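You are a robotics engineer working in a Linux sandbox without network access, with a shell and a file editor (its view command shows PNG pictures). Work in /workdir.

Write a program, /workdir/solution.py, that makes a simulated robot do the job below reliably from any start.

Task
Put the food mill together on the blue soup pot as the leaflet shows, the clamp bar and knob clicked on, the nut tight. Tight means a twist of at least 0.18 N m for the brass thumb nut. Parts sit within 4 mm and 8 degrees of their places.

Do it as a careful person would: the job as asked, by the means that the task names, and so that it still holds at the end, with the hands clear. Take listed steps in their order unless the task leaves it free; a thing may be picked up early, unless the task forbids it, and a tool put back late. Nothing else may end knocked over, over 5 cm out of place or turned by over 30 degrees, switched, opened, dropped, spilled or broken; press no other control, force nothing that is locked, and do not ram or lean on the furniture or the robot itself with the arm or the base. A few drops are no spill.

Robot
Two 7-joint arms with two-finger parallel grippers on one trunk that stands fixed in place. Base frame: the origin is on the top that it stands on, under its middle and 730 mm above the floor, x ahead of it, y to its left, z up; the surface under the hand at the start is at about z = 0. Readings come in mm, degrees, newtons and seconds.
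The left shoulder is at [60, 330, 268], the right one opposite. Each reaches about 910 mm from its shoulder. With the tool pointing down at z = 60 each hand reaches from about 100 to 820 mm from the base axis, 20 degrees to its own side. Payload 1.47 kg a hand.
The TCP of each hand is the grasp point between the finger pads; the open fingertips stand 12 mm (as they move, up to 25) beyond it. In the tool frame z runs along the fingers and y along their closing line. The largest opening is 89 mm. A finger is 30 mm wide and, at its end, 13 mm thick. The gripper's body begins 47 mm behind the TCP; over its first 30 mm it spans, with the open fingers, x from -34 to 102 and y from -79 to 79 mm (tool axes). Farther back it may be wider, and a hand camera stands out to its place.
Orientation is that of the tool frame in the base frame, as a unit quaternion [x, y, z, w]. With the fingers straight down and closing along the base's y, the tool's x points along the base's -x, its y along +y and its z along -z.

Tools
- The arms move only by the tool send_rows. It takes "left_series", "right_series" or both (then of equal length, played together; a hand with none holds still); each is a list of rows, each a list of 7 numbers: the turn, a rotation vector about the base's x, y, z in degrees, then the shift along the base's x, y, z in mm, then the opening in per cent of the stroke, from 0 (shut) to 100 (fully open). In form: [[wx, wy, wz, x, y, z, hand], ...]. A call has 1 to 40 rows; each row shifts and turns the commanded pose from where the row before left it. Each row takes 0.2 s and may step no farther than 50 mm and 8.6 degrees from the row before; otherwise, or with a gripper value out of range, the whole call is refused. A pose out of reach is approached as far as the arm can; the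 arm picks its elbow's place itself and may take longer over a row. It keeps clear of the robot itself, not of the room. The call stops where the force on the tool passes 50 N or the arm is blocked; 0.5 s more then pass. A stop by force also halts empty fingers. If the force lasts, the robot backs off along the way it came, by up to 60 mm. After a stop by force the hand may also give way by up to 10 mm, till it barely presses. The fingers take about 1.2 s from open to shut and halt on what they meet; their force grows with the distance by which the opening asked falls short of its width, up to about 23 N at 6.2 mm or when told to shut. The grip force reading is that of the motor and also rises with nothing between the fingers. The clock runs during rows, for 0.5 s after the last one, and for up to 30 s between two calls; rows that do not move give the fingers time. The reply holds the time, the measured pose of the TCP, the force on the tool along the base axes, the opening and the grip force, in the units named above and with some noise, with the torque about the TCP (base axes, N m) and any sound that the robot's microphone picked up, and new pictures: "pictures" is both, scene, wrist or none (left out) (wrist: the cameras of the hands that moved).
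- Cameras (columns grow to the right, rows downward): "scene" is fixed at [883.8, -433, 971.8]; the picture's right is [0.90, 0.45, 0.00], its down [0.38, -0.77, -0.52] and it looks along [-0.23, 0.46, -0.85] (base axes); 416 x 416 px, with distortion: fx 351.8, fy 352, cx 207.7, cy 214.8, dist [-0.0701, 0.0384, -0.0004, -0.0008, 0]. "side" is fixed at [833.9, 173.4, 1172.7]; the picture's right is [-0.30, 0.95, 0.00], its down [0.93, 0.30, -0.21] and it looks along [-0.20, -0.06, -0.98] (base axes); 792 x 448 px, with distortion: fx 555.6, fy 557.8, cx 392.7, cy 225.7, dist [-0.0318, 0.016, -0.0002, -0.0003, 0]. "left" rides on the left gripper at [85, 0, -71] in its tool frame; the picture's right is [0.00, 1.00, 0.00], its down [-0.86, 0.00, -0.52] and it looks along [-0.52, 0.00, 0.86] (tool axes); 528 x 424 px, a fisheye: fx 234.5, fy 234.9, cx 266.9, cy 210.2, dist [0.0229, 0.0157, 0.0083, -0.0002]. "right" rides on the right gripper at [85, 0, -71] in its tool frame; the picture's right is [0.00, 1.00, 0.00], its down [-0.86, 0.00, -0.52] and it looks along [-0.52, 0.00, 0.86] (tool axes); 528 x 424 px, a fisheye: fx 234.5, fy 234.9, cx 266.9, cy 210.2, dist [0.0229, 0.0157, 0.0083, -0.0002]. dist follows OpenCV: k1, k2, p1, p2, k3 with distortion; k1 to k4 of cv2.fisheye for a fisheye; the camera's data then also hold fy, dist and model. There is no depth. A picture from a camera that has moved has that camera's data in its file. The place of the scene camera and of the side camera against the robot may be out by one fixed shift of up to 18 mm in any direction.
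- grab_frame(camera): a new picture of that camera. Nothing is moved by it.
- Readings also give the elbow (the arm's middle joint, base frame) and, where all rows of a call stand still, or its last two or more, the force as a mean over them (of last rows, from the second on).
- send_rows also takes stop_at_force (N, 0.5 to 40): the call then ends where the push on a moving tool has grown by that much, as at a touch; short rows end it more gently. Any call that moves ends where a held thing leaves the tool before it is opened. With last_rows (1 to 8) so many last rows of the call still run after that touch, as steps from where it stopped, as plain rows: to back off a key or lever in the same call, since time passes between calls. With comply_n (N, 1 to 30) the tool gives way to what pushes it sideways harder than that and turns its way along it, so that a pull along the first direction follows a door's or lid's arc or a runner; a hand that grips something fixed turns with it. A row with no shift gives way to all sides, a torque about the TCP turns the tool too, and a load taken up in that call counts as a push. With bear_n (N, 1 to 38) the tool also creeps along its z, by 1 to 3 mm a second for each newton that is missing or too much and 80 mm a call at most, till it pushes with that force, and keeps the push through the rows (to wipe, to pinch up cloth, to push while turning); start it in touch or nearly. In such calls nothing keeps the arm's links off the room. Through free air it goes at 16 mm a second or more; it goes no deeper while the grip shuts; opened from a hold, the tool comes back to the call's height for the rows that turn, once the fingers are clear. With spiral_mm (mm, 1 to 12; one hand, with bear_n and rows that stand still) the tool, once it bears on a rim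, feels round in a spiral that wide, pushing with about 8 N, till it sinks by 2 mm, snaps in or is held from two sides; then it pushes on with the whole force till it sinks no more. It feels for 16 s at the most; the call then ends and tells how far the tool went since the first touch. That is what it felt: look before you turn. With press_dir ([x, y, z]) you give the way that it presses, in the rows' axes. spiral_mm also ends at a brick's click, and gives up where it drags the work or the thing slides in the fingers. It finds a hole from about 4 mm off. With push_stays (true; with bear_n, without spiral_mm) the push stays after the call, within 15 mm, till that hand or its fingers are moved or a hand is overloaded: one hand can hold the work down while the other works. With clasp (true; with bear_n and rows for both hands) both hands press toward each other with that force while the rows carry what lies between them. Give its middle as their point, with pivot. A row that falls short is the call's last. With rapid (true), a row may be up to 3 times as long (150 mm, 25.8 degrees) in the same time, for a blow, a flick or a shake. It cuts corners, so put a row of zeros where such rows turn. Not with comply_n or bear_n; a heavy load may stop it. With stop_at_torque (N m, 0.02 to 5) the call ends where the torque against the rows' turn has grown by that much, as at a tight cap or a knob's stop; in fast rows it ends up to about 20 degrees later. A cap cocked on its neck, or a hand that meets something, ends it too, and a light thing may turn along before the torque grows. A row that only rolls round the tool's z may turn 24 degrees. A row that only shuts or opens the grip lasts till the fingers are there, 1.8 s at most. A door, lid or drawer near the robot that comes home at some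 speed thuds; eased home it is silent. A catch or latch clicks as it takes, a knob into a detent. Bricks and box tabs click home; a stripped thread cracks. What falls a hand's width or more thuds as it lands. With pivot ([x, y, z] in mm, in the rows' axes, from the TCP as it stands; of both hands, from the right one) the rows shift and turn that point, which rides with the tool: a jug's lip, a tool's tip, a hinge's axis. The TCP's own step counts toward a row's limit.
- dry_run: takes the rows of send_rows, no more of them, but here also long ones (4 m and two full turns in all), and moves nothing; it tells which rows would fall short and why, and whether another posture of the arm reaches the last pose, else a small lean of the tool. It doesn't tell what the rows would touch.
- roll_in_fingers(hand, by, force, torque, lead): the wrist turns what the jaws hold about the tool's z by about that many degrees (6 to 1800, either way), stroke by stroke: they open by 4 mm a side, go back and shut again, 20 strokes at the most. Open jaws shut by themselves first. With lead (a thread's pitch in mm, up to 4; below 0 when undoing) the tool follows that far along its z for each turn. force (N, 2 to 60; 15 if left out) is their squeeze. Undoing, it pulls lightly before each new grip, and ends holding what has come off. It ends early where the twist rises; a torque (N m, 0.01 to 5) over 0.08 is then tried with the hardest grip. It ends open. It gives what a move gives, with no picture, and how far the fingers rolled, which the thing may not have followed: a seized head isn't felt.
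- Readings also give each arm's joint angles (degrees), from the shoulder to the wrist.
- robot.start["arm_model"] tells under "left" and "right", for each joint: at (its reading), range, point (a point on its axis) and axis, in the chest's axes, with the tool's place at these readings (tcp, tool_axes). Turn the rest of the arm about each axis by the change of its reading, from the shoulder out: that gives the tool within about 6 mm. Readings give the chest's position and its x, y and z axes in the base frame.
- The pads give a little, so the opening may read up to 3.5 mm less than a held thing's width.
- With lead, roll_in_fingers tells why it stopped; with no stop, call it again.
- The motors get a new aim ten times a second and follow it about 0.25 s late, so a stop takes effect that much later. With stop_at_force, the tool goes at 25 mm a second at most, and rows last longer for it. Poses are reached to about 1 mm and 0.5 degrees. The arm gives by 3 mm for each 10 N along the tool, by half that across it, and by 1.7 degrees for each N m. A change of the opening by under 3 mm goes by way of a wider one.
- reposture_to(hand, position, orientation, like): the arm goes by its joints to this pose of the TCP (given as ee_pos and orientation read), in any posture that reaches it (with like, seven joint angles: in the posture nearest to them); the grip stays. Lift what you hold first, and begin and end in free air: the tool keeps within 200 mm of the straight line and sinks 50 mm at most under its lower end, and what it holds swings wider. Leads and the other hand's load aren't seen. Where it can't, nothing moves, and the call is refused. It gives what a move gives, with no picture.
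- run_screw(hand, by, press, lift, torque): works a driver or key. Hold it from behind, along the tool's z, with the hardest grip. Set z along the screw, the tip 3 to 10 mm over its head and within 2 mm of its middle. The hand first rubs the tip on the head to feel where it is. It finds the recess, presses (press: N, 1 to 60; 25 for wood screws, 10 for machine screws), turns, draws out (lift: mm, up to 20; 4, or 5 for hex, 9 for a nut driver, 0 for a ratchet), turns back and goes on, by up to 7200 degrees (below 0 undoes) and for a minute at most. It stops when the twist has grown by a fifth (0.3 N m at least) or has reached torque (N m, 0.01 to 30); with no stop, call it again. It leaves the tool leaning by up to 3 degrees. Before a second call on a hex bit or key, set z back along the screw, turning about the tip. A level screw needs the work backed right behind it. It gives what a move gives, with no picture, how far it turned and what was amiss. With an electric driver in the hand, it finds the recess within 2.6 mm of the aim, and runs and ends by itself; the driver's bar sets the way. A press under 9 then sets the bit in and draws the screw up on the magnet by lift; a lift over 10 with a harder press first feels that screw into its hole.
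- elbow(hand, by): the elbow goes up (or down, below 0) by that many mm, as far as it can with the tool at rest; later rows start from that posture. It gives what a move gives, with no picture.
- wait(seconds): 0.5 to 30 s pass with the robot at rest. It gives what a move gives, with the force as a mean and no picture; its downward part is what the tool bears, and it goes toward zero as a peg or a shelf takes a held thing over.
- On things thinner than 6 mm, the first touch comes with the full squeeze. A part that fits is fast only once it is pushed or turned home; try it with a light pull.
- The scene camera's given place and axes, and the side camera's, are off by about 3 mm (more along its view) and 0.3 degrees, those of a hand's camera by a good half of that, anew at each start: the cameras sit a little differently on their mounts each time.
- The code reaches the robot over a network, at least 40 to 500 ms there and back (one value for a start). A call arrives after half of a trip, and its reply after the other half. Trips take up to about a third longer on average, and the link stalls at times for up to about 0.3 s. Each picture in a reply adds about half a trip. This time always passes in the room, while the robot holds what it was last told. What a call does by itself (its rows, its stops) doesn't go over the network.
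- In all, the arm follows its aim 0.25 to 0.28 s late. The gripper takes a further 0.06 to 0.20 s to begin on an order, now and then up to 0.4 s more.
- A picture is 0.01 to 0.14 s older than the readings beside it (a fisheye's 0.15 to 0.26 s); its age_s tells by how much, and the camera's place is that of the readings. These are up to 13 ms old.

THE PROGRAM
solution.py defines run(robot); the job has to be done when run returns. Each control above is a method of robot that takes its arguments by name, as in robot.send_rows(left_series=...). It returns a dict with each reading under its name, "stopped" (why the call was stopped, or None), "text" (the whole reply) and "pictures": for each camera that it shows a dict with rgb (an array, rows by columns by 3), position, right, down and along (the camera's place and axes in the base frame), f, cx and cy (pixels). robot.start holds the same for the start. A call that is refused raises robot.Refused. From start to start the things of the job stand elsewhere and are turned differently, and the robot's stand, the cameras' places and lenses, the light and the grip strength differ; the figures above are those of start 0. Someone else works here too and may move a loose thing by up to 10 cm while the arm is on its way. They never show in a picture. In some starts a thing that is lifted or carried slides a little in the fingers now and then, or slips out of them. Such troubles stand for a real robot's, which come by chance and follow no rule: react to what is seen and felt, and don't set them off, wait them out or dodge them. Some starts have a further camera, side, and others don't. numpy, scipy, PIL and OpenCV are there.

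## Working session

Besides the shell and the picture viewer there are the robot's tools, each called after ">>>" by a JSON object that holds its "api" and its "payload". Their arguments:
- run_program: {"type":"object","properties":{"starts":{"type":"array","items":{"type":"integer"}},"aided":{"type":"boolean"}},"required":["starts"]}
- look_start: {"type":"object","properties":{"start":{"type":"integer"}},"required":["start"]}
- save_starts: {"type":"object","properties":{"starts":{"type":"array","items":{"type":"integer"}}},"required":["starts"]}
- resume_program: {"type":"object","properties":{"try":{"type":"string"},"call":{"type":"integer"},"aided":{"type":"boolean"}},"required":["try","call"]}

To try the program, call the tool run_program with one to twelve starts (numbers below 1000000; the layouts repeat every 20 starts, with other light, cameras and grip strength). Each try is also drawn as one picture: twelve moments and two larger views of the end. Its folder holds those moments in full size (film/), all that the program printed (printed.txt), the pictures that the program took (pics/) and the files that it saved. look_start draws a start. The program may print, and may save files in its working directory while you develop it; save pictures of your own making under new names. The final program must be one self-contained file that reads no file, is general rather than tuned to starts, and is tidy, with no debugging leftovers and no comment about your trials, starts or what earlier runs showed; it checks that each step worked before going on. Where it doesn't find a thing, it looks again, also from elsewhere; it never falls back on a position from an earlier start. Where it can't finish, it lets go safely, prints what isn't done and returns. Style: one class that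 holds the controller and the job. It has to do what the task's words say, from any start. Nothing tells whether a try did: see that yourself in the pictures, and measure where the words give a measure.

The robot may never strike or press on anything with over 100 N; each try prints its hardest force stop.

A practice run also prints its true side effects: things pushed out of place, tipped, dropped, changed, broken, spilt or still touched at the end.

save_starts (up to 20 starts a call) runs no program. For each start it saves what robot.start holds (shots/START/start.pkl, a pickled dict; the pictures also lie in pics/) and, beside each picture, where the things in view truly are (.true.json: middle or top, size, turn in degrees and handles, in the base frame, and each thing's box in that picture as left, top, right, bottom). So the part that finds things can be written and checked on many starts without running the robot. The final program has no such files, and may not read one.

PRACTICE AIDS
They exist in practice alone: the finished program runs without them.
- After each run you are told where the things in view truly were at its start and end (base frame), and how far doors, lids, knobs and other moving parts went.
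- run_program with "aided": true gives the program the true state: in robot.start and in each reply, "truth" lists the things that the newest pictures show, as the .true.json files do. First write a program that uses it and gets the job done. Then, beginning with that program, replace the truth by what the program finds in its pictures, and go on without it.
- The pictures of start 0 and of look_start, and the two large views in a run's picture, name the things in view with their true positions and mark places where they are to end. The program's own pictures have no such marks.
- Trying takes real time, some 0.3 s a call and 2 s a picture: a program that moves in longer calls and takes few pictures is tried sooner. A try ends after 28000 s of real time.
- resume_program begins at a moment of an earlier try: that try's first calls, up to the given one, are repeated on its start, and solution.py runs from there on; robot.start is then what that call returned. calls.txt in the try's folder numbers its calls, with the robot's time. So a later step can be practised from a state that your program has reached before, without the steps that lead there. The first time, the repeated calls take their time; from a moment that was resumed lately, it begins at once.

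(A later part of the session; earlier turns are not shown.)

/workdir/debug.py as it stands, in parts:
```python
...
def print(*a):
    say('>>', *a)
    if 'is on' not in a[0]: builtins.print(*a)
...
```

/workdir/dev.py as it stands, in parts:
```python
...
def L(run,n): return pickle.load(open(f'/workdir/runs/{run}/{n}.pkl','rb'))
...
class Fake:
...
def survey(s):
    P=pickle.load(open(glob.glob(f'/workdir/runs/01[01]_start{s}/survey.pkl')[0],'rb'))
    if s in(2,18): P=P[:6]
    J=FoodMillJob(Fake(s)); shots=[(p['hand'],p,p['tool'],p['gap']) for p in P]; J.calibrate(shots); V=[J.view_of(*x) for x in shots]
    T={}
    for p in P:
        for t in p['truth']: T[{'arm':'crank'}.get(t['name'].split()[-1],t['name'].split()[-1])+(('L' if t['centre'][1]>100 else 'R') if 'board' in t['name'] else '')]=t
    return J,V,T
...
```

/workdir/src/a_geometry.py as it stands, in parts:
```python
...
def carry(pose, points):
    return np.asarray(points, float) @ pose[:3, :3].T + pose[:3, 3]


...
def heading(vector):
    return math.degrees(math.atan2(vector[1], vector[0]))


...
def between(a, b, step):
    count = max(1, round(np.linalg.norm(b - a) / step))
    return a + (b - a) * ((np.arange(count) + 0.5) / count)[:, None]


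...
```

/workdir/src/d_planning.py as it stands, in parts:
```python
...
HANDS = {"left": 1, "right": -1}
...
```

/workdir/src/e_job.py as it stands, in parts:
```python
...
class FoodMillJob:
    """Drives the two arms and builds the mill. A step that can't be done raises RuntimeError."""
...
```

```bash
cd /workdir && sed -n 360,700p src/e_job.py; cat debug.py; cat dev.py; cat lg.sh mk.sh ed.py
```

```text
        heights = self.heights(name) - 500 * rough
        poses = [pose, pose @ END_FOR_END[name]] if name == "spring" else [pose]
        if name in ROUND:
            poses = [level(pose[:3, 3], heading(pose[:3, 2])) @ turn(Y * tilt_of(pose)) for pose in poses]
        return min((plan_move(name, pose, goals, rise, arms, heights, self.failed_grasps) for pose in poses),
                   key=lambda plan: plan.cost)

    def plan(self, name, hands=HANDS, rough=False):
        """A grasp that takes a part to its place on the mill, or else to where it can be grasped better, or None.

        With rough, only the arms' reach counts.
        """
        pose, goals, rise = self.poses[name], self.goals(name), PARTS[name].gates[0]
        plan = self.best_move(name, pose, goals, rise, hands, rough)
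        final = plan.cost < math.inf
        if not final and hands is HANDS:
            places = self.resting_places(name)
            plan = self.best_move(name, pose, places, 40, hands, rough)
            if plan.cost == math.inf:
                lying = marks(MODELS[name], pose)[0]
                turns = [(self.best_move(name, at @ lying, goals, rise).cost, at @ lying) for cost, at in places if cost == 0]
                plan = self.best_move(name, pose, turns, 40, hands, rough)
        plan.final = final
        return plan if plan.cost < math.inf else None

    def approach(self, name):
        """Look at a part closely from two places over it; gives the grasp for it as it truly lies, or None."""
        plan = self.plan(name) or self.plan(name, rough=True)
        for _ in range(3):
            if not plan:
                raise RuntimeError(f"there is no way to grasp the {name}")
            hand, grasp, model = plan.hand, plan.pose @ plan.grip, MODELS[name]
            self.make_room(hand)
            self.opening[hand] = 100.0
            views = self.look_from(hand, self.beside(hand, grasp @ shift(z=-90), 70), grasp @ shift(z=-55))
            expected = carry(self.poses[name], model.middle)
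            pose, score = self.search(name, views, expected, max(4, carry(self.poses[name], model.skin)[:, 2].min() - 8))
            moved = np.linalg.norm(carry(pose, model.middle) - expected) if score else math.inf
            if score < (GLIMPSED if moved < 10 else SEEN):
                self.false_sightings.append((name, self.poses.pop(name)))
                return None
            self.poses[name] = pose
            plan = self.plan(name, [hand]) or self.plan(name)
            if plan and plan.hand == hand and moved < 25:
                return plan
        return None

    def holds(self):
        return abs(self.gap(self.load.hand) - self.load.width) < 4

    def held_pose(self):
        return self.tool(self.load.hand) @ inverse(self.load.grip)

    def measure_grip(self, view):
        """Find how the load lies in the fingers; tells whether it is there and fit to be placed."""
        load, model = self.load, MODELS[self.load.name]
        expected = view.tool @ inverse(load.grip)
        frame = level(carry(view.tool, (0, 0, 12)), heading(view.tool[:3, 1]) - 90)
        lean = 1 if load.name == "spring" else 3
        starts = [shift(z=-slide) @ frame @ turn(Y * pitch) @ inverse(frame) @ expected
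                  for slide, pitch in ((0, 0), (5, 0), (0, 8), (0, -8))]
        fits = [fit_edges(model, start, [view], (0.8, 0.4, 2.5, lean / 2, lean, 3), (6, 4, 2, 2), frame=frame) for start in starts]
        pose, score = max(fits, key=lambda fit: fit[1] + 0.12 / lean * (fit is fits[0]))
        if score < FAINT or not self.holds():
            return False
        load.grip = inverse(pose) @ view.tool
        return True

    def pick_up(self, plan):
        hand, grasp = plan.hand, plan.pose @ plan.grip
        self.opening[hand] = plan.gap / 0.89
        if askew(self.tool(hand), grasp) > 12 or apart(self.tool(hand), grasp) > 80:
            self.travel(hand, grasp @ shift(z=-55), raised=True)
        self.set_gap(hand, plan.gap)
        for height, step in ((42, 5), (6, 5), (0, 2)):
            free = self.move(hand, grasp @ shift(z=-height), step, stop_at_force=4)
            if not free:
                break
        if apart(self.tool(hand), grasp) < 4:
            if not free:
                self.move(hand, shift(z=1.5) @ self.tool(hand))
            self.set_gap(hand, 0)
            self.load = plan
            plan.grip = inverse(plan.pose) @ self.tool(hand)
            if self.holds():
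                self.move(hand, shift(z=25) @ self.aims[hand], 10)
                if self.measure_grip(self.look(hand)):
                    return True
                if self.holds():
                    self.move(hand, grasp, 3, stop_at_force=3)
        self.failed_grasps.append(grasp)
        self.let_go(hand, plan.gap)
        return False

    def let_go(self, hand, gap):
        """Open the fingers and draw them back."""
        self.set_gap(hand, gap)
        self.load = None
        self.move(hand, self.aims[hand] @ shift(z=-50), 12)
        self.opening[hand] = 100.0

    def set_down(self, goal):
        """Lay the load down at a pose."""
        load = self.load
        self.travel(load.hand, goal @ load.grip, raised=True)
        if self.holds():
            self.measure_grip(self.look(load.hand))
            self.move(load.hand, shift(z=20) @ goal @ load.grip, 5, stop_at_force=3)
            self.move(load.hand, shift(z=-12) @ goal @ load.grip, 2.5, stop_at_force=3)
        self.release()

    def release(self):
        """Let go of the load and keep where it is, unless it has left the fingers before."""
        load = self.load
        if self.holds():
            self.poses[load.name] = self.held_pose()
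        else:
            print(f"The {load.name} slipped out of the fingers.")
            del self.poses[load.name]
        self.let_go(load.hand, load.width + 12)

    # ---- putting a part on the mill

    def aim(self):
        """Carry the load over its place and look at both; gives the stations on the way down, or None."""
        load, spec = self.load, PARTS[self.load.name]
        drop = (inverse(self.seat(load.name, 0)) @ load.goal)[2, 3] if load.name == "spring" else 0
        for _ in range(3):
            seat, views = self.seat(load.name, yaw_of(load.goal)), []
            hover = seat @ shift(z=spec.gates[0]) @ load.grip
            for pose in (self.beside(load.hand, hover, min(70, MODELS[load.name].radius + 15)), hover):
                self.travel(load.hand, pose)
                if not self.holds():
                    return None
                views.append(self.look(load.hand))
            if not self.measure_grip(views[-1]):
                return None
            for view in views:
                view.covers.append((MODELS[load.name], view.tool @ inverse(load.grip)))
            if self.track(views) and apart(seat, self.seat(load.name, 0)) < 12:
                break
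        else:
            return None
        if spec.base != "pot":
            self.measure(spec.base, views)
        seat = self.nearest_seat(load.name, load.goal)
        stations = [seat @ shift(z=height) for height in spec.gates]
        if load.name == "bar":
            seat = level(carry(self.poses["hopper"], Z * 60.2), yaw_of(seat))
            stations.append(seat @ shift(z=spec.gates[-1]))
        return stations + [seat @ shift(z=drop)]

    def lower(self, stations):
        """Lower the load through the stations till it touches; where it catches, try again a little to the side."""
        load, offset = self.load, shift()
        for above, below in itertools.pairwise(stations):
            last, misses = below is stations[-1], []
            while True:
                self.move(load.hand, offset @ above @ load.grip, 8)
                self.move(load.hand, offset @ below @ shift(z=-4 * last) @ load.grip, 5 if above is stations[0] else 2.5,
                          stop_at_force=3)
                if not self.holds():
                    return False
                left = (self.held_pose() - below)[:3, 3]
                if left[2] < (5 if last and load.name in CLICKING else 2.7):
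                    break
                misses.append(left[:2])
                if len(misses) == 10 or len(misses) % 4 == 2 and not self.measure_grip(self.look(load.hand)):
                    return False
                offset = shift(*likeliest_offset(misses))
        return True

    def clicked(self, heard):
        """Whether there was a click since so many sounds had been heard."""
        return any(re.search("snap|click", sound) for sound in self.sounds[heard:])

    def fit_on(self):
        """Put the load on the mill; tells whether it went home."""
        hand, clicks, heard = self.load.hand, self.load.name in CLICKING, len(self.sounds)
        for _ in range(3):
            stations = self.aim()
            if not stations:
                return False
            down = self.lower(stations)
            for force in (8, 15, 25) if down and clicks else ():
                if not self.clicked(heard):
                    self.move(hand, shift(z=-10) @ self.tool(hand), 1.5, stop_at_force=force)
            if self.clicked(heard) if clicks else down:
                return True
            if not self.holds():
                return False
            self.move(hand, placed(self.tool(hand), (stations[0] @ self.load.grip)[:3, 3]), 6)
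        return False

    def sits_right(self, name, views):
        """Measure a part that was put on the mill, and tell whether it is in its place."""
        if name != "hopper":
            self.track(views)
        fits = [fit_edges(MODELS[name], start, views, (2, 2, 2, 3, 3, 3), (6, 4, 2, 2), self.things(name))
                for start in (self.nearest_seat(name, self.poses[name]), self.poses[name])]
        self.poses[name], score = max(fits, key=lambda fit: fit[1])
        return score > GLIMPSED and self.in_place(name)

    def put_on(self, name):
        for _ in range(10):
            self.find(name)
            if name not in CLICKING and self.in_place(name) and self.sits_right(name, self.over_mill()):
                return
            plan = self.approach(name)
            if not plan or not self.pick_up(plan):
                continue
            hand = plan.hand
            if not plan.final:
                self.set_down(plan.goal)
            elif self.fit_on():
                self.release()
                views = self.look_from(hand, self.tool(hand), self.beside(hand, self.tool(hand), 60))
                if name in self.poses and (self.sits_right(name, views) or name in CLICKING):
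                    return
            elif self.holds():
                self.set_down(plan.pose)
            else:
                self.release()
        raise RuntimeError(f"the {name} won't go in its place")

    # ---- the nut

    def hold_crank(self):
        """Take the crank's pin in one hand's fingers; gives the plan for both hands."""
        wide = widened(terrain(self.fixtures, math.inf), 30)
        for _ in range(3):
            plan = plan_tightening(self.poses["crank"], self.shoulders, self.heights(), wide)
            if plan.cost == math.inf:
                break
            hand = plan.holder
            self.make_room(hand)
            self.opening[hand] = 36 / 0.89
            self.travel(hand, plan.hold @ shift(z=-60))
            if self.move(hand, plan.hold @ shift(z=-8), 5, stop_at_force=3) and self.move(hand, plan.hold, 3, stop_at_force=3):
                self.set_gap(hand, 0)
                if 4 < self.gap(hand) < 19:
                    self.crank_holder = hand
                    return plan
            self.let_go(hand, 36)
            views = self.over_mill()
            self.track(views)
            self.measure("crank", views)
        raise RuntimeError("the crank can't be held")

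    def turn_nut(self, hand, grasp, by):
        """Roll the nut in the fingers; gives how far they rolled until the twist rose, or None if it didn't."""
        self.travel(hand, shift(z=45) @ grasp)
        self.set_gap(hand, 42)
        if self.move(hand, shift(z=6) @ grasp, 5, stop_at_force=3):
            self.move(hand, grasp, 2, stop_at_force=3)
        twist = None
        if apart(self.tool(hand), grasp) < 3:
            self.note(self.robot.roll_in_fingers(hand=hand, by=by, force=15, torque=TWIST, lead=math.copysign(THREAD, by)))
            self.aims[hand] = self.tool(hand)
            twist = self.reading["fingers rolled"] if "twist" in self.reading["text"] else None
        self.let_go(hand, 42)
        return twist

    def tighten(self):
        """Turn the nut tight with one hand while the other keeps the crank and its shaft from turning along."""
        plan, twists = self.hold_crank(), [None, None]
        hand = plan.turner
        for _ in range(12):
            over = placed(plan.twist, carry(self.poses["nut"], Z * 73))
            self.opening[hand] = 100.0
            views = self.look_from(hand, over @ turn(Z * 80), over)
            if not self.track(views) or not self.measure("nut", views):
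                continue
            slack = (self.poses["nut"] - self.poses["hopper"])[2, 3] - 108
            if None not in twists[-2:] and twists[-1] < 60 and slack < 2.5:
                self.nut_tight = True
                break
            cocked = None not in twists[-2:] and slack >= 2.5
            twist = self.turn_nut(hand, placed(plan.twist, carry(self.poses["nut"], Z * 28)), -180 if cocked else 720)
            twists.append(None if cocked else twist)
        else:
            raise RuntimeError("the nut won't come tight")
        self.measure("crank", views)
        axis, astray = shift(*self.poses["crank"][:3, 3]), wrap(yaw_of(self.poses["hopper"]) - 90 - yaw_of(self.poses["crank"]))
        if 2 < abs(astray) < 20:
            back = axis @ turn(Z * astray) @ inverse(axis)
            self.move(plan.holder, back @ self.tool(plan.holder), 3, stop_at_force=5)
            self.poses["crank"] = back @ self.poses["crank"]
        self.free_crank()

    def free_crank(self):
        hand, self.crank_holder = self.crank_holder, None
        self.let_go(hand, 36)

    # ---- the whole job

    def build(self):
        for nearer in (0, 120, -90):
            views = self.survey(nearer)
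            if self.map_counter(views):
                break
        else:
            raise RuntimeError("the counter can't be made out")
        self.take_stock(views)
        self.find("pot")
        self.built.append("pot")
        for name in PARTS:
            self.put_on(name)
            self.built.append(name)
            self.failed_grasps.clear()
            print(f"The {name} is on.")
            if name == "nut":
                self.tighten()
                print("The nut is tight.")

    def finish(self):
        """Put down what is held and take both hands away."""
        steps = [lambda: self.load and self.set_down(self.load.pose), lambda: self.load and self.release(),
                 lambda: self.crank_holder and self.free_crank()] + [functools.partial(self.park, hand) for hand in HANDS]
        for step in steps if self.counter is not None else ():
            with contextlib.suppress(RuntimeError, self.robot.Refused):
                step()

    def run(self):
        try:
            self.build()
            print("The food mill is put together.")
        except (RuntimeError, self.robot.Refused) as error:
            undone = [f"putting the {name} on" for name in PARTS if name not in self.built] + ["tightening the nut"] * (not self.nut_tight)
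            print(f"Stopped: {error}. Not done: {', '.join(undone)}.")
        self.finish()


def run(robot):
    FoodMillJob(robot).run()


import pickle, time, traceback, builtins
np.set_printoptions(precision=1, suppress=True, linewidth=200)
LOG = SimpleNamespace(calls=0, looks=[], truth={}, job=None, f=open('trace.txt', 'w'), wall=999, j1=999, elbows=0, notes=[], leaf=None)
def desc(T): return f"{T[:3,3]} y{yaw_of(T):.1f} t{tilt_of(T):.1f}"
def say(*a): builtins.print(f"{LOG.job.reading['time_s']:.0f}s #{LOG.calls}", *a, file=LOG.f, flush=True)
def print(*a):
    say('>>', *a)
    if 'is on' not in a[0]: builtins.print(*a)
def versus(name, pose):
    t = LOG.truth.get(name)
    if not t or pose is None: return ''
    return f"[err {carry(pose, MODELS[name].middle) - t['centre']} y{t['yaw']:.0f} t{t['tilt']}]"
def wrapm(name, after):
    f = getattr(FoodMillJob, name)
    def g(self, *a, **k):
        LOG.job = self
        r = f(self, *a, **k); after(self, r, *a, **k); return r
    setattr(FoodMillJob, name, g)
def _note(s, r, reply):
    LOG.calls += 1
    for t in reply.get('truth') or []:
        key = {'arm': 'crank'}.get(t['name'].split()[-1], t['name'].split()[-1]); old = LOG.truth.get(key); LOG.truth[key] = t
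        if old and key not in ('board', 'shaker') and not (s.load and s.load.name == key) and key not in s.built[1:] and np.abs(np.subtract(old['centre'], t['centre'])).max() > 4 and key != getattr(LOG, 'last', 0):
            say('   MOVED', key, old['centre'], t['centre'], t['tilt'])
    if s.load: LOG.last = s.load.name
    if s.counter is not None: LOG.wall = min(LOG.wall, s.counter[1, 3] + 603 - reply['left_elbow'][1])
    LOG.j1 = min(LOG.j1, reply['left_joint angles'][0])
    for l in reply['text'].split('\n'):
        if not l.startswith(('time_s', 'left_', 'right_', 'chest')) and 'allow a turn' not in l and 'so far' not in l and 'as much as was asked' not in l: say('   !', l[:230])
wrapm('note', _note)
def _shots(s, r, hands):
    for hand, p, tool, gap in r:
        LOG.looks.append(dict(call=LOG.calls, hand=hand, png=cv2.imencode('.png', p['rgb'])[1], pic={k: v for k, v in p.items() if k != 'rgb'}, tool=tool, gap=gap,
                              poses=dict(s.poses), built=list(s.built), load=s.load and dict(vars(s.load)), truth=dict(LOG.truth), ruled=list(s.false_sightings),
                              tools={h: s.tool(h) for h in HANDS}))
wrapm('shots', _shots)
wrapm('search', lambda s, r, name, views, around=None, floor=4: say('search', name, f'{r[1]:.2f}', floor > 50 and floor or '', r[0] is not None and desc(r[0]), versus(name, r[0])) if around is not None or s.built else None)
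wrapm('approach', lambda s, p, name: say('APPROACH', name, p and f"{p.hand} final={p.final} cost {p.cost:.1f} w{p.width} gap {p.gap} grip {p.grip[:3,3]} pitch {angle_between(p.grip[:3,2],-Z):.0f} goalyaw {yaw_of(p.goal):.0f} j {np.round(s.reading[p.hand+'_joint angles']).astype(int)}"))
wrapm('pick_up', lambda s, r, p: say('pick_up', r, 'gap', s.gap(p.hand)))
_mg = FoodMillJob.measure_grip
def mg(s, view):
    g = s.load.grip; r = _mg(s, view); d = inverse(s.load.grip) @ g
    say('  grip', r, 'moved(tool)', (inverse(s.load.grip) - inverse(g))[:3, 3], rotation_of(d), LOG.scores, 'gap', s.gap(s.load.hand), versus(s.load.name, s.held_pose())); return r
FoodMillJob.measure_grip = mg
_fe, _ft = fit_edges, fit_together
def fit_together(things, *a, **k):
    r = _ft(things, *a, **k); LOG.score = r[1]; LOG.scores = getattr(LOG, 'scores', [])[-3:] + [round(r[1], 2)]; return r
_tr = FoodMillJob.track
def tr(s, views):
    p = s.poses['pot']; r = _tr(s, views)
    say('  track', r, LOG.scores[-1:], (s.poses['pot'] - p)[:3, 3], versus('pot', s.poses['pot'])); return r
FoodMillJob.track = tr
wrapm('measure', lambda s, r, name, views: say('  measure', name, r, LOG.scores[-3:] if name in ('paddle', 'crank') else LOG.scores[-1:], desc(s.poses[name]), versus(name, s.poses[name])))
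_mv = FoodMillJob.move
def mv(s, hand, pose, step=20, **k):
    r = _mv(s, hand, pose, step, **k)
    if 'stop_at_force' in k and (not r or apart(s.tool(hand), pose) > 2.5):
        say('    guarded', r, 'left', (s.tool(hand) - pose)[:3, 3], 'F', s.reading[hand + '_wrist_force'], s.load and 'part ' + desc(s.held_pose()))
    return r
FoodMillJob.move = mv
wrapm('lower', lambda s, r, stations: say('lower', r, desc(s.held_pose()), 'aim', desc(stations[-1])))
wrapm('sits_right', lambda s, r, name, views: say('SITS', name, r, LOG.scores[-2:], desc(s.poses[name]), 'off', (inverse(s.seat(name, 0)) @ s.poses[name])[:3, 3], versus(name, s.poses[name])))
wrapm('survey', lambda s, r, *a: say('survey', a))
wrapm('set_down', lambda s, r, *a: say('set down'))
wrapm('hold_crank', lambda s, p: say('HOLD', p.holder, f'{p.cost:.1f}', 'gap', s.gap(p.holder), np.round(s.joints(p.holder))))
wrapm('turn_nut', lambda s, r, hand, grasp, by: say('turn_nut', by, r, 'holder F', s.reading[s.crank_holder + '_wrist_force']))
_run = run
def run(robot):
    try:
        _run(robot)
    except Exception:
        builtins.print(traceback.format_exc()[-500:]); say(traceback.format_exc())
    j = LOG.job
    say('END', j.built, f'cpu {time.process_time():.0f} elbow-wall {LOG.wall:.0f} j1 {LOG.j1}')
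    pickle.dump(dict(looks=LOG.looks, mounts=j.mounts, chromas=j.chromas, counter=j.counter, fixtures=[p for _, p in j.fixtures], poses=j.poses), open('log.pkl', 'wb'))
import glob,pickle,json,sys,time
import numpy as np
np.set_printoptions(precision=2,suppress=True,linewidth=170)
for _f in sorted(glob.glob('/workdir/src/*.py')): exec(compile(open(_f).read(),_f,'exec'))
def L(run,n): return pickle.load(open(f'/workdir/runs/{run}/{n}.pkl','rb'))
def campose(p):
    T=np.eye(4); M=np.array([p['right'],p['down'],p['along']]).T; u,_,vt=np.linalg.svd(M); T[:3,:3]=u@vt; T[:3,3]=p['position']; return T
def sheet(ims,cols,out='/workdir/v/a.png'):
    ims=[np.clip(i,0,255).astype(np.uint8) for i in ims]
    ims=[np.repeat(i[...,None],3,2) if i.ndim==2 else i for i in ims]
    while len(ims)%cols: ims.append(np.zeros_like(ims[0]))
    cv2.imwrite(out,np.vstack([np.hstack(ims[i:i+cols]) for i in range(0,len(ims),cols)])[...,::-1])
def overlay(view,items,n=400,others=(),pad=8,label=None,dots=True):
    px=[]
    for m,pose in items:
        p,_=visible_edges(m,carry(inverse(pose),view.camera[:3,3])); p=carry(pose,p)
        px.append(project(view,p[in_sight(view,p,others)]))
    allp=px[0] if len(px[0]) else project(view,carry(items[0][1],items[0][0].skin))
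    lo,hi=allp.min(0),allp.max(0); c=(lo+hi)/2; h=(hi-lo).max()/2+pad; s=n/(2*h)
    M=np.array([[s,0,-(c[0]-h)*s],[0,s,-(c[1]-h)*s]])
    im=np.clip(cv2.warpAffine(view.rgb,M,(n,n),flags=cv2.INTER_CUBIC),0,255).astype(np.uint8)
    for q,col in zip(px,[(0,255,0),(0,255,255),(255,0,255)]*5):
        for u in (q-(c-h))*s if dots else []: cv2.circle(im,(int(u[0]*16),int(u[1]*16)),14,col,-1,cv2.LINE_AA,4)
    if label: cv2.putText(im,label,(4,16),0,0.5,(255,255,0),1)
    return im
def desc(T): return f"{T[:3,3]} yaw {yaw_of(T):.1f} tilt {tilt_of(T):.1f}"
def nominal():
    M=np.eye(4); a=math.radians(31.125)
    M[:3,:3]=np.array([[0,1,0],[-math.cos(a),0,-math.sin(a)],[-math.sin(a),0,math.cos(a)]]).T; M[:3,3]=[85.15,0,-70.25]; return M
def pert(M,x): return placed(turn(x[3:6])@M,M[:3,3]+x[:3])
def joint(views,setup,x,sig,reaches=(8,4,2,2)):
    """setup(x)-> list of (model,pose,view index,camera pose). generic GN"""
    x=np.array(x,float); x0=x.copy(); prior=np.diag(1/np.square(sig))
    for reach in reaches:
        base=setup(x); alt=[setup(x+0.01*e) for e in np.eye(len(x))]; F=[]
        for k,(m,T,i,C) in enumerate(base):
            views[i].camera=C; e=edge_evidence(m,T,views[i],reach,())
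            if not e: continue
            rel=inverse(C)@T@shift(*m.middle); D=[]
            for a in alt:
                d=inverse(rel)@inverse(a[k][3])@a[k][1]@shift(*m.middle); D.append(np.r_[d[:3,3],rotation_of(d)]/0.01)
            F.append((e[0]@np.array(D).T,*e[1:]))
        J,pl,st,sh=(np.concatenate(i) for i in zip(*F)); ch=np.zeros(len(x))
        for w in np.geomspace(reach/2,max(reach/5,.6),8):
            be=st*np.exp(-.5*((pl-(J@ch)[:,None])/w)**2); ma=be.sum(1)+1e-9
            W=J.T*(sh*ma/(ma+.25))/(6*w*w+2); ch=np.linalg.solve(W@J+prior,W@((be*pl).sum(1)/ma)-prior@(x-x0))
        x+=ch
    sc=(st*np.exp(-.5*((pl-(J@ch)[:,None])/.8)**2)).max(1)@sh/sh.sum()
    return x,sc,np.sqrt(np.diag(np.linalg.inv(W@J+prior)))
def hough(views,T,rr,zz,res=0.25,arc=(0,360),per=False):
    rs=np.arange(*rr,res); zs=np.arange(*zz,res)[::-1]; ang=np.radians(np.linspace(*arc,72,endpoint=False)); out=[]
    R_,Z_=np.meshgrid(rs,zs)
    for v in views:
        acc=np.zeros(R_.shape)
        for a in ang:
            P=np.stack([R_*np.cos(a),R_*np.sin(a),Z_],-1); u=project(v,carry(T,P)); t=unit(project(v,carry(T,P+.1*np.array([-np.sin(a),np.cos(a),0])))-u)
            gx,gy=(sample(s,u) for s in v.slopes); g=np.linalg.norm(-gx*t[...,1:]+gy*t[...,:1],axis=-1); gt=np.linalg.norm(gx*t[...,:1]+gy*t[...,1:],axis=-1)
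            acc+=np.clip(np.minimum(g,.12)-gt,0,None)
        out.append(acc/len(ang))
    im=np.mean(out,0); return im,rs,zs
def showh(im,rs,zs,s=8,step=5):
    k=s*(rs[1]-rs[0]); o=cv2.applyColorMap(np.clip(cv2.resize(im,None,fx=k,fy=k,interpolation=cv2.INTER_CUBIC)/im.max()*255,0,255).astype(np.uint8),cv2.COLORMAP_INFERNO)[...,::-1].copy()
    for r in range(int(np.ceil(rs[0]/step))*step,int(rs[-1])+1,step): cv2.putText(o,str(r),(int((r-rs[0])*s),10),0,.35,(0,255,0)); o[::3,int((r-rs[0])*s)]=90
    for z in range(int(np.ceil(zs[-1]/step))*step,int(zs[0])+1,step): cv2.putText(o,str(z),(0,int((zs[0]-z)*s)),0,.35,(0,255,0)); o[int((zs[0]-z)*s),::3]=90
    return o
def peaks(im,rs,zs,n=8):
    m=(im==cv2.dilate(im,np.ones((7,7)))); i,j=np.nonzero(m); o=np.argsort(-im[i,j])[:n]
    return [(round(rs[j[k]],2),round(zs[i[k]],2),round(im[i[k],j[k]],3)) for k in o]
from scipy.spatial import cKDTree
def alledges(m,eye): return np.vstack([m.points]+[lathe_edges(b,eye,m.step)[0] for b in m.lathes])
def joint(views,setup,x,sig,reaches=(8,4,2,2),others=()):
    x=np.array(x,float); x0=x.copy(); prior=np.diag(1/np.square(sig))
    for reach in reaches:
        base=setup(x); alt=[setup(x+0.05*e) for e in np.eye(len(x))]; F=[]
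        for k,(m,T,i,C) in enumerate(base):
            v=views[i]; v.camera=C; e=edge_evidence(m,T,v,reach,others)
            if not e: continue
            eye=carry(inverse(T),C[:3,3]); P,_=visible_edges(m,eye); P=P[in_sight(v,carry(T,P),others)]
            rel=inverse(C)@T; D=[]
            for a in alt:
                m2=a[k][0]; Q=P
                if m2 is not m:
                    A=alledges(m2,eye); Q=A[cKDTree(A).query(P)[1]]
                    Q=np.where(np.linalg.norm(Q-P,axis=1,keepdims=True)>0.3,P,Q)
                D.append(((carry(inverse(rel)@inverse(a[k][3])@a[k][1],Q)-P)*e[0][:,:3]).sum(1)/0.05)
            F.append((np.array(D).T,*e[1:]))
        J,pl,st,sh=(np.concatenate(i) for i in zip(*F)); ch=np.zeros(len(x))
        for w in np.geomspace(reach/2,max(reach/5,.6),8):
            be=st*np.exp(-.5*((pl-(J@ch)[:,None])/w)**2); ma=be.sum(1)+1e-9
            W=J.T*(sh*ma/(ma+.25))/(6*w*w+2); ch=np.linalg.solve(W@J+prior,W@((be*pl).sum(1)/ma)-prior@(x-x0))
        x+=ch
    sc=(st*np.exp(-.5*((pl-(J@ch)[:,None])/.8)**2)).max(1)@sh/sh.sum()
    return x,sc,np.sqrt(np.diag(np.linalg.inv(W@J+prior)))
import functools
def cached(f):
    g=functools.lru_cache(None)(lambda t:f(*t)); return lambda x:g(tuple(np.round(x,5)))
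class Fake:
    Refused=KeyError
    def __init__(s,n): s.start=pickle.load(open(f'/workdir/shots/{n%20}/start.pkl','rb'))
def survey(s):
    P=pickle.load(open(glob.glob(f'/workdir/runs/01[01]_start{s}/survey.pkl')[0],'rb'))
    if s in(2,18): P=P[:6]
    J=FoodMillJob(Fake(s)); shots=[(p['hand'],p,p['tool'],p['gap']) for p in P]; J.calibrate(shots); V=[J.view_of(*x) for x in shots]
    T={}
    for p in P:
        for t in p['truth']: T[{'arm':'crank'}.get(t['name'].split()[-1],t['name'].split()[-1])+(('L' if t['centre'][1]>100 else 'R') if 'board' in t['name'] else '')]=t
    return J,V,T
def logviews(run,pred):
    D=L(run,'log'); out=[]
    for l in D['looks']:
        if pred(l):
            p=dict(l['pic'],rgb=cv2.imdecode(l['png'],1)); v=add_colours(make_view(p,l['tool'],D['mounts'][l['hand']],l['gap']),D['chromas'][l['hand']]); v.l=l; out.append(v)
    return D,out
#!/bin/sh
sed -e 's/; the commanded pose.*//; s/array//g; s/  */ /g; s/\[ /[/g' runs/$1/trace.txt | grep -v "approached as far as the arm can: row 1$" | cut -c1-${2:-190}
cat src/*.py $1 > solution.py
def sub(f,a,b):
    import glob
    f=glob.glob(f'/workdir/src/{f}_*.py')[0]
    s=open(f).read(); assert s.count(a)==1,(f,a,s.count(a)); open(f,'w').write(s.replace(a,b))
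```

```bash
cd /workdir && ls runs; ls runs/017_start4 runs/017_start4/pics | head -30; ./lg.sh 017_start4 200 | tail -70
```

```text
002_start0
003_start0
004_start8
005_start0
005_start20
005_start40
006_start8
007_start8
008_start8
009_start8
010_start0
010_start1
010_start2
010_start3
010_start4
010_start5
010_start6
010_start7
010_start8
010_start9
011_start10
011_start11
011_start12
011_start13
011_start14
011_start15
011_start16
011_start17
011_start18
011_start19
012_start0
012_start3
012_start4
012_start9
013_start0
014_start0
015_start0
016_start3
017_start0
017_start3
017_start4
017_start8
runs/017_start4:
calls.txt
film
film.png
log.pkl
pics
printed.txt
solution.py
trace.txt

runs/017_start4/pics:
000_left.json
000_left.png
000_right.json
000_right.png
000_scene.json
000_scene.png
000_side.json
000_side.png
001_left.json
001_left.png
001_right.json
001_right.png
007_left.json
007_left.png
007_right.json
007_right.png
010_left.json
010_left.png
010_right.json
437s #296 SITS crank True [0.59, 0.59] [515. -75.1 164. ] y123.2 t3.5 off [0.5 -0.6 0.6] [err [-0.2 -0.2 -1. ] y123 t4]
437s #296 >> The crank is on.
454s #308 search nut 0.64 [693.9 -108.7 -0.5] y0.0 t0.0 [err [-0.1 -0.7 -0.7] y-127 t0]
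454s #308 APPROACH nut right final=True cost 8.1 w26.6 gap 42.6 grip [0. -0. 26.4] pitch 0 goalyaw 120 j [15 47 6 67 -5 66 -70]
467s #316 grip True moved(tool) [-0.3 -0.2 1.6] [-0. -0.4 0. ] [0.77, 0.77, 0.72, 0.73] gap 26.8 [err [0.6 -1.7 -2.5] y-121 t0]
467s #316 pick_up True gap 26.8
475s #321 grip True moved(tool) [-0.1 -0.1 0. ] [0.1 -0. 0. ] [0.77, 0.77, 0.74, 0.73] gap 26.8 [err [0.3 -0.9 -2.6] y-126 t1]
475s #321 track True [0.45] [1. -1.6 0.3] [err [1.1 -0.7 -1.1] y-61 t0]
475s #321 measure paddle True [0.56, 0.56, 0.56] [515.7 -76. 75.8] y123.8 t0.2 [err [0.5 -0.9 0.1] y123 t0]
480s #325 guarded False left [-0.5 -0.3 5.9] F [0.1, 0.2, -0.8] part [515. -76. 186.7] y119.9 t0.4
480s #325 lower True [515. -76. 186.7] y119.9 t0.4 aim [515.4 -75.8 184.7] y120.0 t0.2
487s #331 track True [0.51] [-0.3 -0. -0. ] [err [0.8 -0.7 -1.1] y-61 t0]
487s #331 SITS nut True [0.61, 0.6] [515.4 -75.7 184.9] y120.0 t0.6 off [0.4 0.1 0.1] [err [0.3 -0.7 -0.3] y-127 t0]
487s #331 >> The nut is on.
498s #337 HOLD right 6.0 gap 8.0 [55. 39. 10. 90. -63. 106. -42.]
511s #346 track True [0.47] [-0.5 1.5 0.2] [err [0.3 0.8 -0.9] y-61 t0]
511s #346 measure nut True [0.65] [515.4 -75.1 185.5] y119.8 t1.0 [err [0.3 -0.1 0.3] y-127 t0]
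568s #351 ! the left upper arm leant on something, up to 7 N
568s #351 ! fingers rolled: 720.0
568s #351 ! strokes: 5
571s #353 turn_nut 720 None holder F [0.3, -0.6, -0.5]
585s #365 track True [0.47] [0.2 -0.1 0.2] [err [0.5 0.7 -0.7] y-61 t0]
585s #365 measure nut True [0.62] [515.3 -75.3 183.7] y119.8 t1.1 [err [0.1 -0.4 0.4] y-124 t0]
643s #370 ! fingers rolled: 720.0
643s #370 ! strokes: 5
645s #372 turn_nut 720 None holder F [0.1, -0.1, 0.3]
660s #384 track True [0.48] [0.1 0.2 0.1] [err [0.6 0.9 -0.6] y-61 t0]
660s #384 measure nut True [0.6] [515.5 -75. 181.6] y119.8 t1.3 [err [0.3 -0. -0.6] y-113 t0]
721s #389 MOVED leaflet [211.0, 32.0, 133.0] [220.0, 30.0, 133.0] 0
721s #389 ! the left upper arm leant on something, up to 23 N
721s #389 ! fingers rolled: 720.0
721s #389 ! strokes: 5
724s #391 turn_nut 720 None holder F [0.1, -0.4, 5.3]
738s #403 track True [0.47] [-1.5 -0.4 -0. ] [err [-0.9 0.5 -0.6] y-61 t0]
738s #403 measure nut True [0.64] [513.5 -75.1 180. ] y119.4 t1.4 [err [0.3 -0.1 -0.2] y-110 t1]
774s #408 ! fingers rolled: 46.0
774s #408 ! strokes: 3
774s #408 ! stopped: the twist at the wrist rose to the torque asked for
776s #410 turn_nut 720 46.0 holder F [1.0, -0.9, 6.3]
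797s #427 track True [0.48] [-2.4 -1.4 -0.1] [err [-3.3 -0.9 -0.7] y-61 t0]
797s #427 measure nut True [0.64] [510.8 -77.2 179.9] y117.6 t1.5 [err [0.6 -0.1 -0.3] y-157 t1]
828s #432 ! fingers rolled: 113.0
828s #432 ! strokes: 3
828s #432 ! stopped: the twist at the wrist rose to the torque asked for
830s #434 turn_nut 720 113.0 holder F [2.1, 0.8, 4.9]
850s #451 track True [0.47] [-0.7 -0.2 -0. ] [err [-4. -1.1 -0.7] y-61 t0]
850s #451 measure nut True [0.64] [510.1 -77.3 179.8] y117.4 t1.7 [err [-0.2 -0.3 -0.4] y-164 t1]
869s #456 ! fingers rolled: 11.0
869s #456 ! strokes: 2
869s #456 ! stopped: the twist at the wrist rose to the torque asked for
872s #458 turn_nut 720 11.0 holder F [1.6, -0.5, 5.0]
885s #469 track True [0.48] [-0.3 0. 0. ] [err [-3.3 -1.1 -0.7] y-61 t0]
885s #469 measure nut True [0.64] [509.7 -77.1 179.5] y117.4 t1.5 [err [-0.5 -0.1 -0.7] y-164 t1]
885s #469 measure crank True [0.45, 0.31, 0.45] [509.6 -77. 163.4] y117.3 t0.1 [err [0.7 -0. -0.8] y118 t1]
890s #472 >> The nut is tight.
905s #482 search knob 0.69 [718. -289.7 -1.6] y-0.0 t0.0 [err [0. -0.7 -1.6] y114 t0]
905s #482 APPROACH knob right final=True cost 4.0 w25.6 gap 41.6 grip [0. -0. 29.5] pitch 0 goalyaw 120 j [2 46 2 74 -2 60 -100]
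915s #489 grip True moved(tool) [0. 0.3 -0.4] [0.2 0.2 0. ] [0.58, 0.57, 0.56, 0.55] gap 25.7 [err [-0.2 -1.3 -0.7] y114 t0]
915s #489 pick_up True gap 25.7
924s #495 grip True moved(tool) [0.1 0.1 -0.1] [0. -0. 0.] [0.62, 0.62, 0.61, 0.6] gap 25.7 [err [0.6 -0.9 -0.6] y110 t0]
924s #495 track True [0.51] [0.6 -0.6 0.1] [err [-2.6 -1.7 -0.6] y-61 t0]
924s #495 measure crank True [0.52, 0.21, 0.15] [511.3 -79.1 163.8] y119.9 t0.1 [err [0.2 -0.8 -1.3] y120 t0]
931s #499 ! heard: snap
931s #499 guarded False left [-0.4 0.3 3.5] F [0.2, -0.4, 0.2] part [479.9 -25. 168.7] y120.0 t0.2
931s #499 lower True [479.9 -25. 168.7] y120.0 t0.2 aim [480.4 -25.3 169.2] y120.0 t0.1
938s #505 track True [0.51] [0.2 0. 0.2] [err [-2.5 -1.7 -0.3] y-61 t0]
938s #505 SITS knob True [0.79, 0.79] [480. -25.1 169.5] y120.0 t0.3 off [-0.4 0.2 0.1] [err [0.1 -0.1 -0.6] y110 t0]
938s #505 >> The knob is on.
938s #505 >> The food mill is put together.
944s #509 END ['pot', 'hopper', 'disc', 'paddle', 'spring', 'bar', 'crank', 'nut', 'knob'] cpu 48 elbow-wall 154 j1 2.8
```

View /workdir/start0/pics/000_side.png

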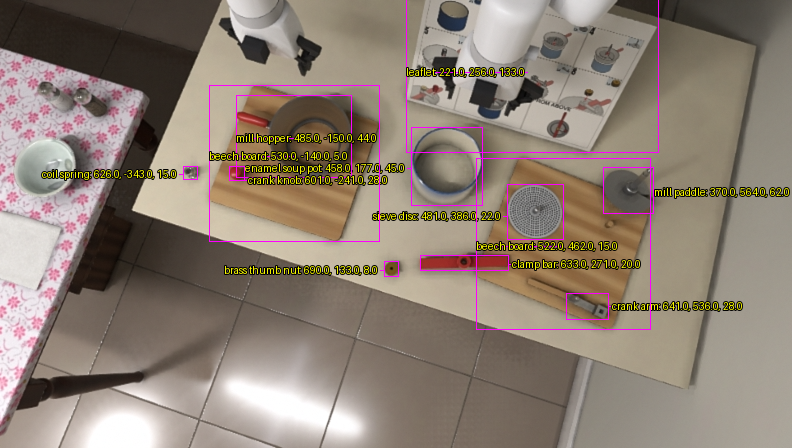

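```bash
cd /workdir && sed -n 345,356p runs/017_start4/calls.txt | cut -c1-400; grep -n "leant\|MOVED" runs/01[2-7]*/trace.txt | cut -c1-200; grep APPROACH runs/017_start4/trace.txt | cut -c1-200; cat runs/017_start4/pics/007_left.json | head -c 600; cat > t18.py <<'E'
from dev import *
for s in range(20):
    J,V,T=survey(s)
    t=T['leaflet']
    import pickle,os
    fn=f'worlds/{s}.pkl'
    print(s, {h:J.shoulders[h] for h in HANDS}, t['centre'], t['yaw'], 'pot', T['pot']['centre'])
E
ls worlds | head -3; cat t15.py
```

```text
345 510.5 s send_rows
346 511.3 s send_rows
347 512.7 s send_rows
348 514.3 s send_rows
349 516.4 s send_rows
350 517.6 s send_rows
351 568.4 s roll_in_fingers
352 569.1 s send_rows
353 570.7 s send_rows
354 571.6 s elbow
355 573.7 s send_rows
356 574.6 s elbow
runs/017_start4/trace.txt:104:337s #221    ! the left upper arm leant on something, up to 9 N
runs/017_start4/trace.txt:105:338s #222    ! the left upper arm leant on something, up to 12 N
runs/017_start4/trace.txt:106:340s #223    ! the left upper arm leant on something, up to 12 N
runs/017_start4/trace.txt:107:341s #224    ! the left upper arm leant on something, up to 11 N
runs/017_start4/trace.txt:162:568s #351    ! the left upper arm leant on something, up to 7 N
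runs/017_start4/trace.txt:181:721s #389    MOVED leaflet [211.0, 32.0, 133.0] [220.0, 30.0, 133.0] 0
runs/017_start4/trace.txt:182:721s #389    ! the left upper arm leant on something, up to 23 N
55s #28 APPROACH hopper right final=True cost 17.8 w6 gap 22 grip [-27.5  75.7  60.5] pitch 18 goalyaw -150 j [ -8  31  15  91 -11  77 -95]
107s #64 APPROACH disc right final=True cost 5.5 w11.6 gap 27.6 grip [-0. -0. 29.] pitch 0 goalyaw 180 j [ 35  33  19  97 -13  53   2]
157s #99 APPROACH paddle left final=True cost 3.8 w12.4 gap 28.4 grip [-0.  -0.  77.5] pitch 0 goalyaw 123 j [ 10  18   2 110  -1  53 -75]
213s #135 APPROACH spring right final=True cost 6.0 w19.6 gap 35.6 grip [-0.  -0.  29.1] pitch 0 goalyaw -165 j [ 13  38   3  82  -2  60 -68]
331s #218 APPROACH bar left final=True cost 5.7 w26.6 gap 42.6 grip [-0.   0.  33.4] pitch 0 goalyaw 33 j [ 11  41  -4  81   3  58 -76]
389s #260 APPROACH crank left final=True cost 10.8 w22 gap 38 grip [-0.   0.  28.1] pitch 0 goalyaw 124 j [ 38  42 -20  83   7  58 104]
454s #308 APPROACH nut right final=True cost 8.1 w26.6 gap 42.6 grip [ 0.  -0.  26.4] pitch 0 goalyaw 120 j [ 15  47   6  67  -5  66 -70]
905s #482 APPROACH knob right final=True cost 4.0 w25.6 gap 41.6 grip [ 0.  -0.  29.5] pitch 0 goalyaw 120 j [   2   46    2   74   -2   60 -100]
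{"position": [568.3, 43.8, 360.1], "right": [-1.0, 0.0032, -0.0005], "down": [0.0025, 0.8568, 0.5158], "along": [0.002, 0.5158, -0.8568], "f": 234.5, "cx": 266.9, "cy": 210.2, "fy": 234.9, "dist": [0.0229, 0.0157, 0.0083, -0.0002], "model": "fisheye", "age_s": 0.218}0.pkl
1.pkl
10.pkl
from dev import *
for s in map(int,sys.argv[1:]):
    J=FoodMillJob(Fake(s)); J.counter,J.fixtures,J.poses=pickle.load(open(f'worlds/{s}.pkl','rb')); J.built=['pot']; out=[]; T0=time.time()
    for n in PARTS:
        p=J.poses[n]
        if tilt_of(p)<8 or (s,n)==(4,'nut'):
            z=carry(p,MODELS[n].skin)[:,2].min(); fl=J.heights(*J.poses)[cells(p[None,:3,3])][0]
            J.poses[n]=level((*p[:2,3],fl if fl<10 else 8.5),yaw_of(p))
        for k in range(3):
            t0=time.time(); pl=J.plan(n)
            if not pl: out.append(f'{n} NONE'); break
            pitch=angle_between(pl.grip[:3,2],-Z)
            out.append(f"{n}{'' if pl.final else '(RELAY)'} {pl.hand[0]} {pl.cost:.0f} p{pitch:.0f} w{pl.width}"+(f' y{yaw_of(pl.goal):.0f}' if n=='hopper' else '')+(f' {time.time()-t0:.1f}s' if time.time()-t0>1.5 else '')+(' narrow' if pl.gap-pl.width<10 else ''))
            J.poses[n]=pl.goal if n!='spring' or not pl.final else J.seat(n,0)
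            if pl.final: break
        if not pl: J.poses[n]=J.seat(n,J.yaws(n)[0])
        J.built.append(n)
        if n=='nut':
            t=plan_tightening(J.poses['crank'],J.shoulders,J.heights(),widened(terrain(J.fixtures,math.inf),30)); out.append(f"T {t.cost:.1f} {getattr(t,'turner','-')[0]}")
    print(s,' | '.join(out),round(time.time()-T0),flush=True)
```

```bash
cd /workdir && cat > t18.py <<'E'
from dev import *
for s in range(20):
    J=FoodMillJob(Fake(s)); J.counter,J.fixtures,J.poses=pickle.load(open(f'worlds/{s}.pkl','rb'))
    lf=J.fixtures[0][1]; c=carry(lf,[(0,211,302),(0,-211,302)])
    out=[]
    for h in HANDS:
        sh=J.shoulders[h]; e=between(c[0],c[1],2); d=np.linalg.norm((e-sh)[:,:2],axis=1); k=d.argmin()
        out.append(f'{h} {d[k]:.0f} @ {heading(e[k]-sh):.0f}')
    print(s,J.shoulders['left'],c[0],c[1],out,'pot',J.poses['pot'][:2,3])
D=L('017_start4','log'); lf=D['fixtures'][0]; print(carry(lf,[(0,211,302),(0,-211,302)]))
print(Fake(4).start['arm_model']['left'])
E
OMP_NUM_THREADS=1 python3 t18.py; ls runs/017_start4/film
```

```text
0 [ 60.1 330.1 267.9] [164.65 465.97 265.65] [171.    44.02 265.65] ['left 107 @ 0', 'right 391 @ 74'] pot [457.29 177.45]
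1 [ 60.1 330.  267.9] [135.2  234.61 265.65] [ 166.06 -186.26  265.65] ['left 122 @ -52', 'right 179 @ 54'] pot [526.68  -2.44]
2 [ 60.1 329.9 268.1] [132.45 153.91 265.65] [ 172.02 -266.23  265.65] ['left 191 @ -68', 'right 129 @ 30'] pot [497.85 -74.93]
3 [ 59.9 329.9 268. ] [163.92 279.82 265.65] [ 175.42 -142.03  265.65] ['left 116 @ -26', 'right 222 @ 59'] pot [481.59 -32.69]
4 [ 60.1 330.1 267.9] [100.17 224.11 265.65] [ 204.59 -184.77  265.65] ['left 114 @ -69', 'right 205 @ 45'] pot [512.8  -73.85]
5 [ 60.  330.1 267.9] [167.34 217.36 265.65] [ 149.91 -204.28  265.65] ['left 156 @ -47', 'right 155 @ 55'] pot [440.24  10.09]
6 [ 60.1 330.  268.1] [219.5  173.92 265.65] [ 149.34 -242.21  265.65] ['left 224 @ -45', 'right 126 @ 45'] pot [668.61 -27.5 ]
7 [ 60.3 329.9 268. ] [130.24 258.3  265.65] [ 174.49 -161.37  265.65] ['left 101 @ -46', 'right 205 @ 56'] pot [446.84 128.24]
8 [ 60.2 330.1 268. ] [196.81 359.89 265.65] [189.63 -62.04 265.65] ['left 136 @ -1', 'right 298 @ 64'] pot [455.46  93.59]
9 [ 60.  330.1 267.9] [190.97 278.97 265.65] [ 142.52 -140.24  265.65] ['left 141 @ -22', 'right 208 @ 67'] pot [592.14  24.35]
10 [ 59.9 330.  268.1] [203.89  64.96 265.65] [ 166.19 -355.35  265.65] ['left 302 @ -62', 'right 108 @ -6'] pot [629.06 -40.78]
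11 [ 60.  330.2 268. ] [146.81 273.99 265.65] [ 176.73 -146.95  265.65] ['left 104 @ -33', 'right 218 @ 58'] pot [566.09  68.86]
12 [ 60.  330.  268.1] [110.71 226.9  265.65] [ 203.53 -184.76  265.65] ['left 116 @ -64', 'right 205 @ 46'] pot [466.01  54.  ]
13 [ 60.1 329.9 268. ] [194.13 239.25 265.65] [ 137.64 -178.96  265.65] ['left 162 @ -34', 'right 171 @ 63'] pot [447.16  52.8 ]
14 [ 60.  330.2 267.9] [182.31 228.44 265.65] [ 193.42 -193.42  265.65] ['left 160 @ -40', 'right 191 @ 46'] pot [607.13  63.71]
15 [ 60.1 330.  268.1] [140.42 179.75 265.65] [ 108.05 -241.01  265.65] ['left 171 @ -62', 'right 102 @ 62'] pot [447.47   7.1 ]
16 [ 60.  329.9 268.1] [170.44 350.1  265.65] [183.73 -71.69 265.66] ['left 111 @ 2', 'right 287 @ 65'] pot [503.33  53.89]
17 [ 60.1 330.  267.9] [175.63 210.54 265.65] [ 172.37 -211.45  265.65] ['left 167 @ -46', 'right 164 @ 47'] pot [581.7  -73.35]
18 [ 60.1 330.  268.1] [152.12 225.22 265.65] [ 169.4  -196.42  265.65] ['left 140 @ -49', 'right 173 @ 51'] pot [656.98 -35.54]
19 [ 60.1 330.1 268.2] [136.67 225.47 265.65] [ 219.52 -188.31  265.65] ['left 131 @ -54', 'right 214 @ 42'] pot [506.01  31.15]
[[ 104.58  224.41  265.65]
 [ 204.89 -185.5   265.65]]
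{'at': [69.11, -28.24, -28.71, 120.2, -13.17, 85.17, -135.53], 'range': [[-175.0, 175.0], [-116.0, 118.0], [-175.0, 175.0], [-3.0, 181.0], [-175.0, 175.0], [-95.0, 178.0], [-175.0, 175.0]], 'point': [[60.0, 330.0, 0.0], [60.0, 330.0, 0.0], [10.6, 459.5, 258.2], [48.6, 430.6, 279.9], [309.0, 199.7, 326.2], [309.0, 199.7, 326.2], [363.2, 146.4, 229.2]], 'axis': [[0.0, 0.0, -1.0], [0.9343, 0.3566, 0.0], [0.1687, -0.4421, -0.881], [0.6684, 0.7082, -0.2273], [-0.711, 0.6982, 0.0844], [0.7006, 0.7135, -0.0003], [0.0004, 0.0, 1.0]], 'slides': [False, False, False, False, False, False, False], 'tcp': [363.2, 146.4, 79.4], 'tool_axes': [[-1.0, 0.0001, 0.0004], [0.0001, 1.0, 0.0], [-0.0004, 0.0, -1.0]]}
00_0s.png
01_45s.png
02_83s.png
03_107s.png
04_135s.png
05_191s.png
06_237s.png
07_329s.png
08_406s.png
09_502s.png
10_872s.png
11_944s.png
```

```bash
cd /workdir && python3 -c "
import cv2,numpy as np
a=[cv2.imread(f'runs/017_start4/film/{n}.png') for n in ('07_329s','10_872s')]
print(a[0].shape)
cv2.imwrite('v/a.png',np.hstack(a))"; sed -n 98,112p runs/017_start4/trace.txt | cut -c1-200; cat runs/017_start4/printed.txt | tail -5
```

```text
(400, 640, 3)
310s #203 lower True [514.5 -76.8 115.6] y-165.0 t0.4 aim [514.3 -76.2 119. ] y-165.0 t0.4
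318s #209   track True [0.38] [ 0.1  0.6 -0.2] [err [ 1.1 -0.3 -0.9] y-61 t0]
318s #209 SITS spring True [0.53, 0.3] [514.3 -74.1 106.8] y-165.0 t2.3 off [-0.1  1.6 -0.3] [err [-0.3 -1.5 -2.2] y23 t0]
318s #209 >> The spring is on.
331s #218 search bar 0.76  [693.3 245.7   3. ] y100.5 t3.2 [err [-0.5  0.9 -1.9] y-80 t3]
331s #218 APPROACH bar left final=True cost 5.7 w26.6 gap 42.6 grip [-0.   0.  33.4] pitch 0 goalyaw 33 j [ 11  41  -4  81   3  58 -76]
337s #221    ! the left upper arm leant on something, up to 9 N
338s #222    ! the left upper arm leant on something, up to 12 N
340s #223    ! the left upper arm leant on something, up to 12 N
341s #224    ! the left upper arm leant on something, up to 11 N
342s #225   grip True moved(tool) [-0.   0.3 -0.1] [0.1 0.2 0.2] [0.78, 0.67, 0.78, 0.77] gap 26.4 [err [ 0.1  0.3 -2. ] y-80 t3]
342s #225 pick_up True gap 26.4
352s #231   grip True moved(tool) [-0.1 -0.1 -0.1] [-0.   0.6 -0. ] [0.8, 0.5, 0.8, 0.8] gap 26.4 [err [ 0.9  0.4 -1.9] y-147 t1]
352s #231   track True [0.42] [0.2 0.8 0.1] [err [ 1.3  0.6 -0.9] y-61 t0]
352s #231   measure paddle True [0.67, 0.67, 0.67] [515.2 -73.3  76.4] y123.5 t0.5 [err [0.8 0.7 0.8] y123 t0]
The nut is tight.
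The food mill is put together.
```

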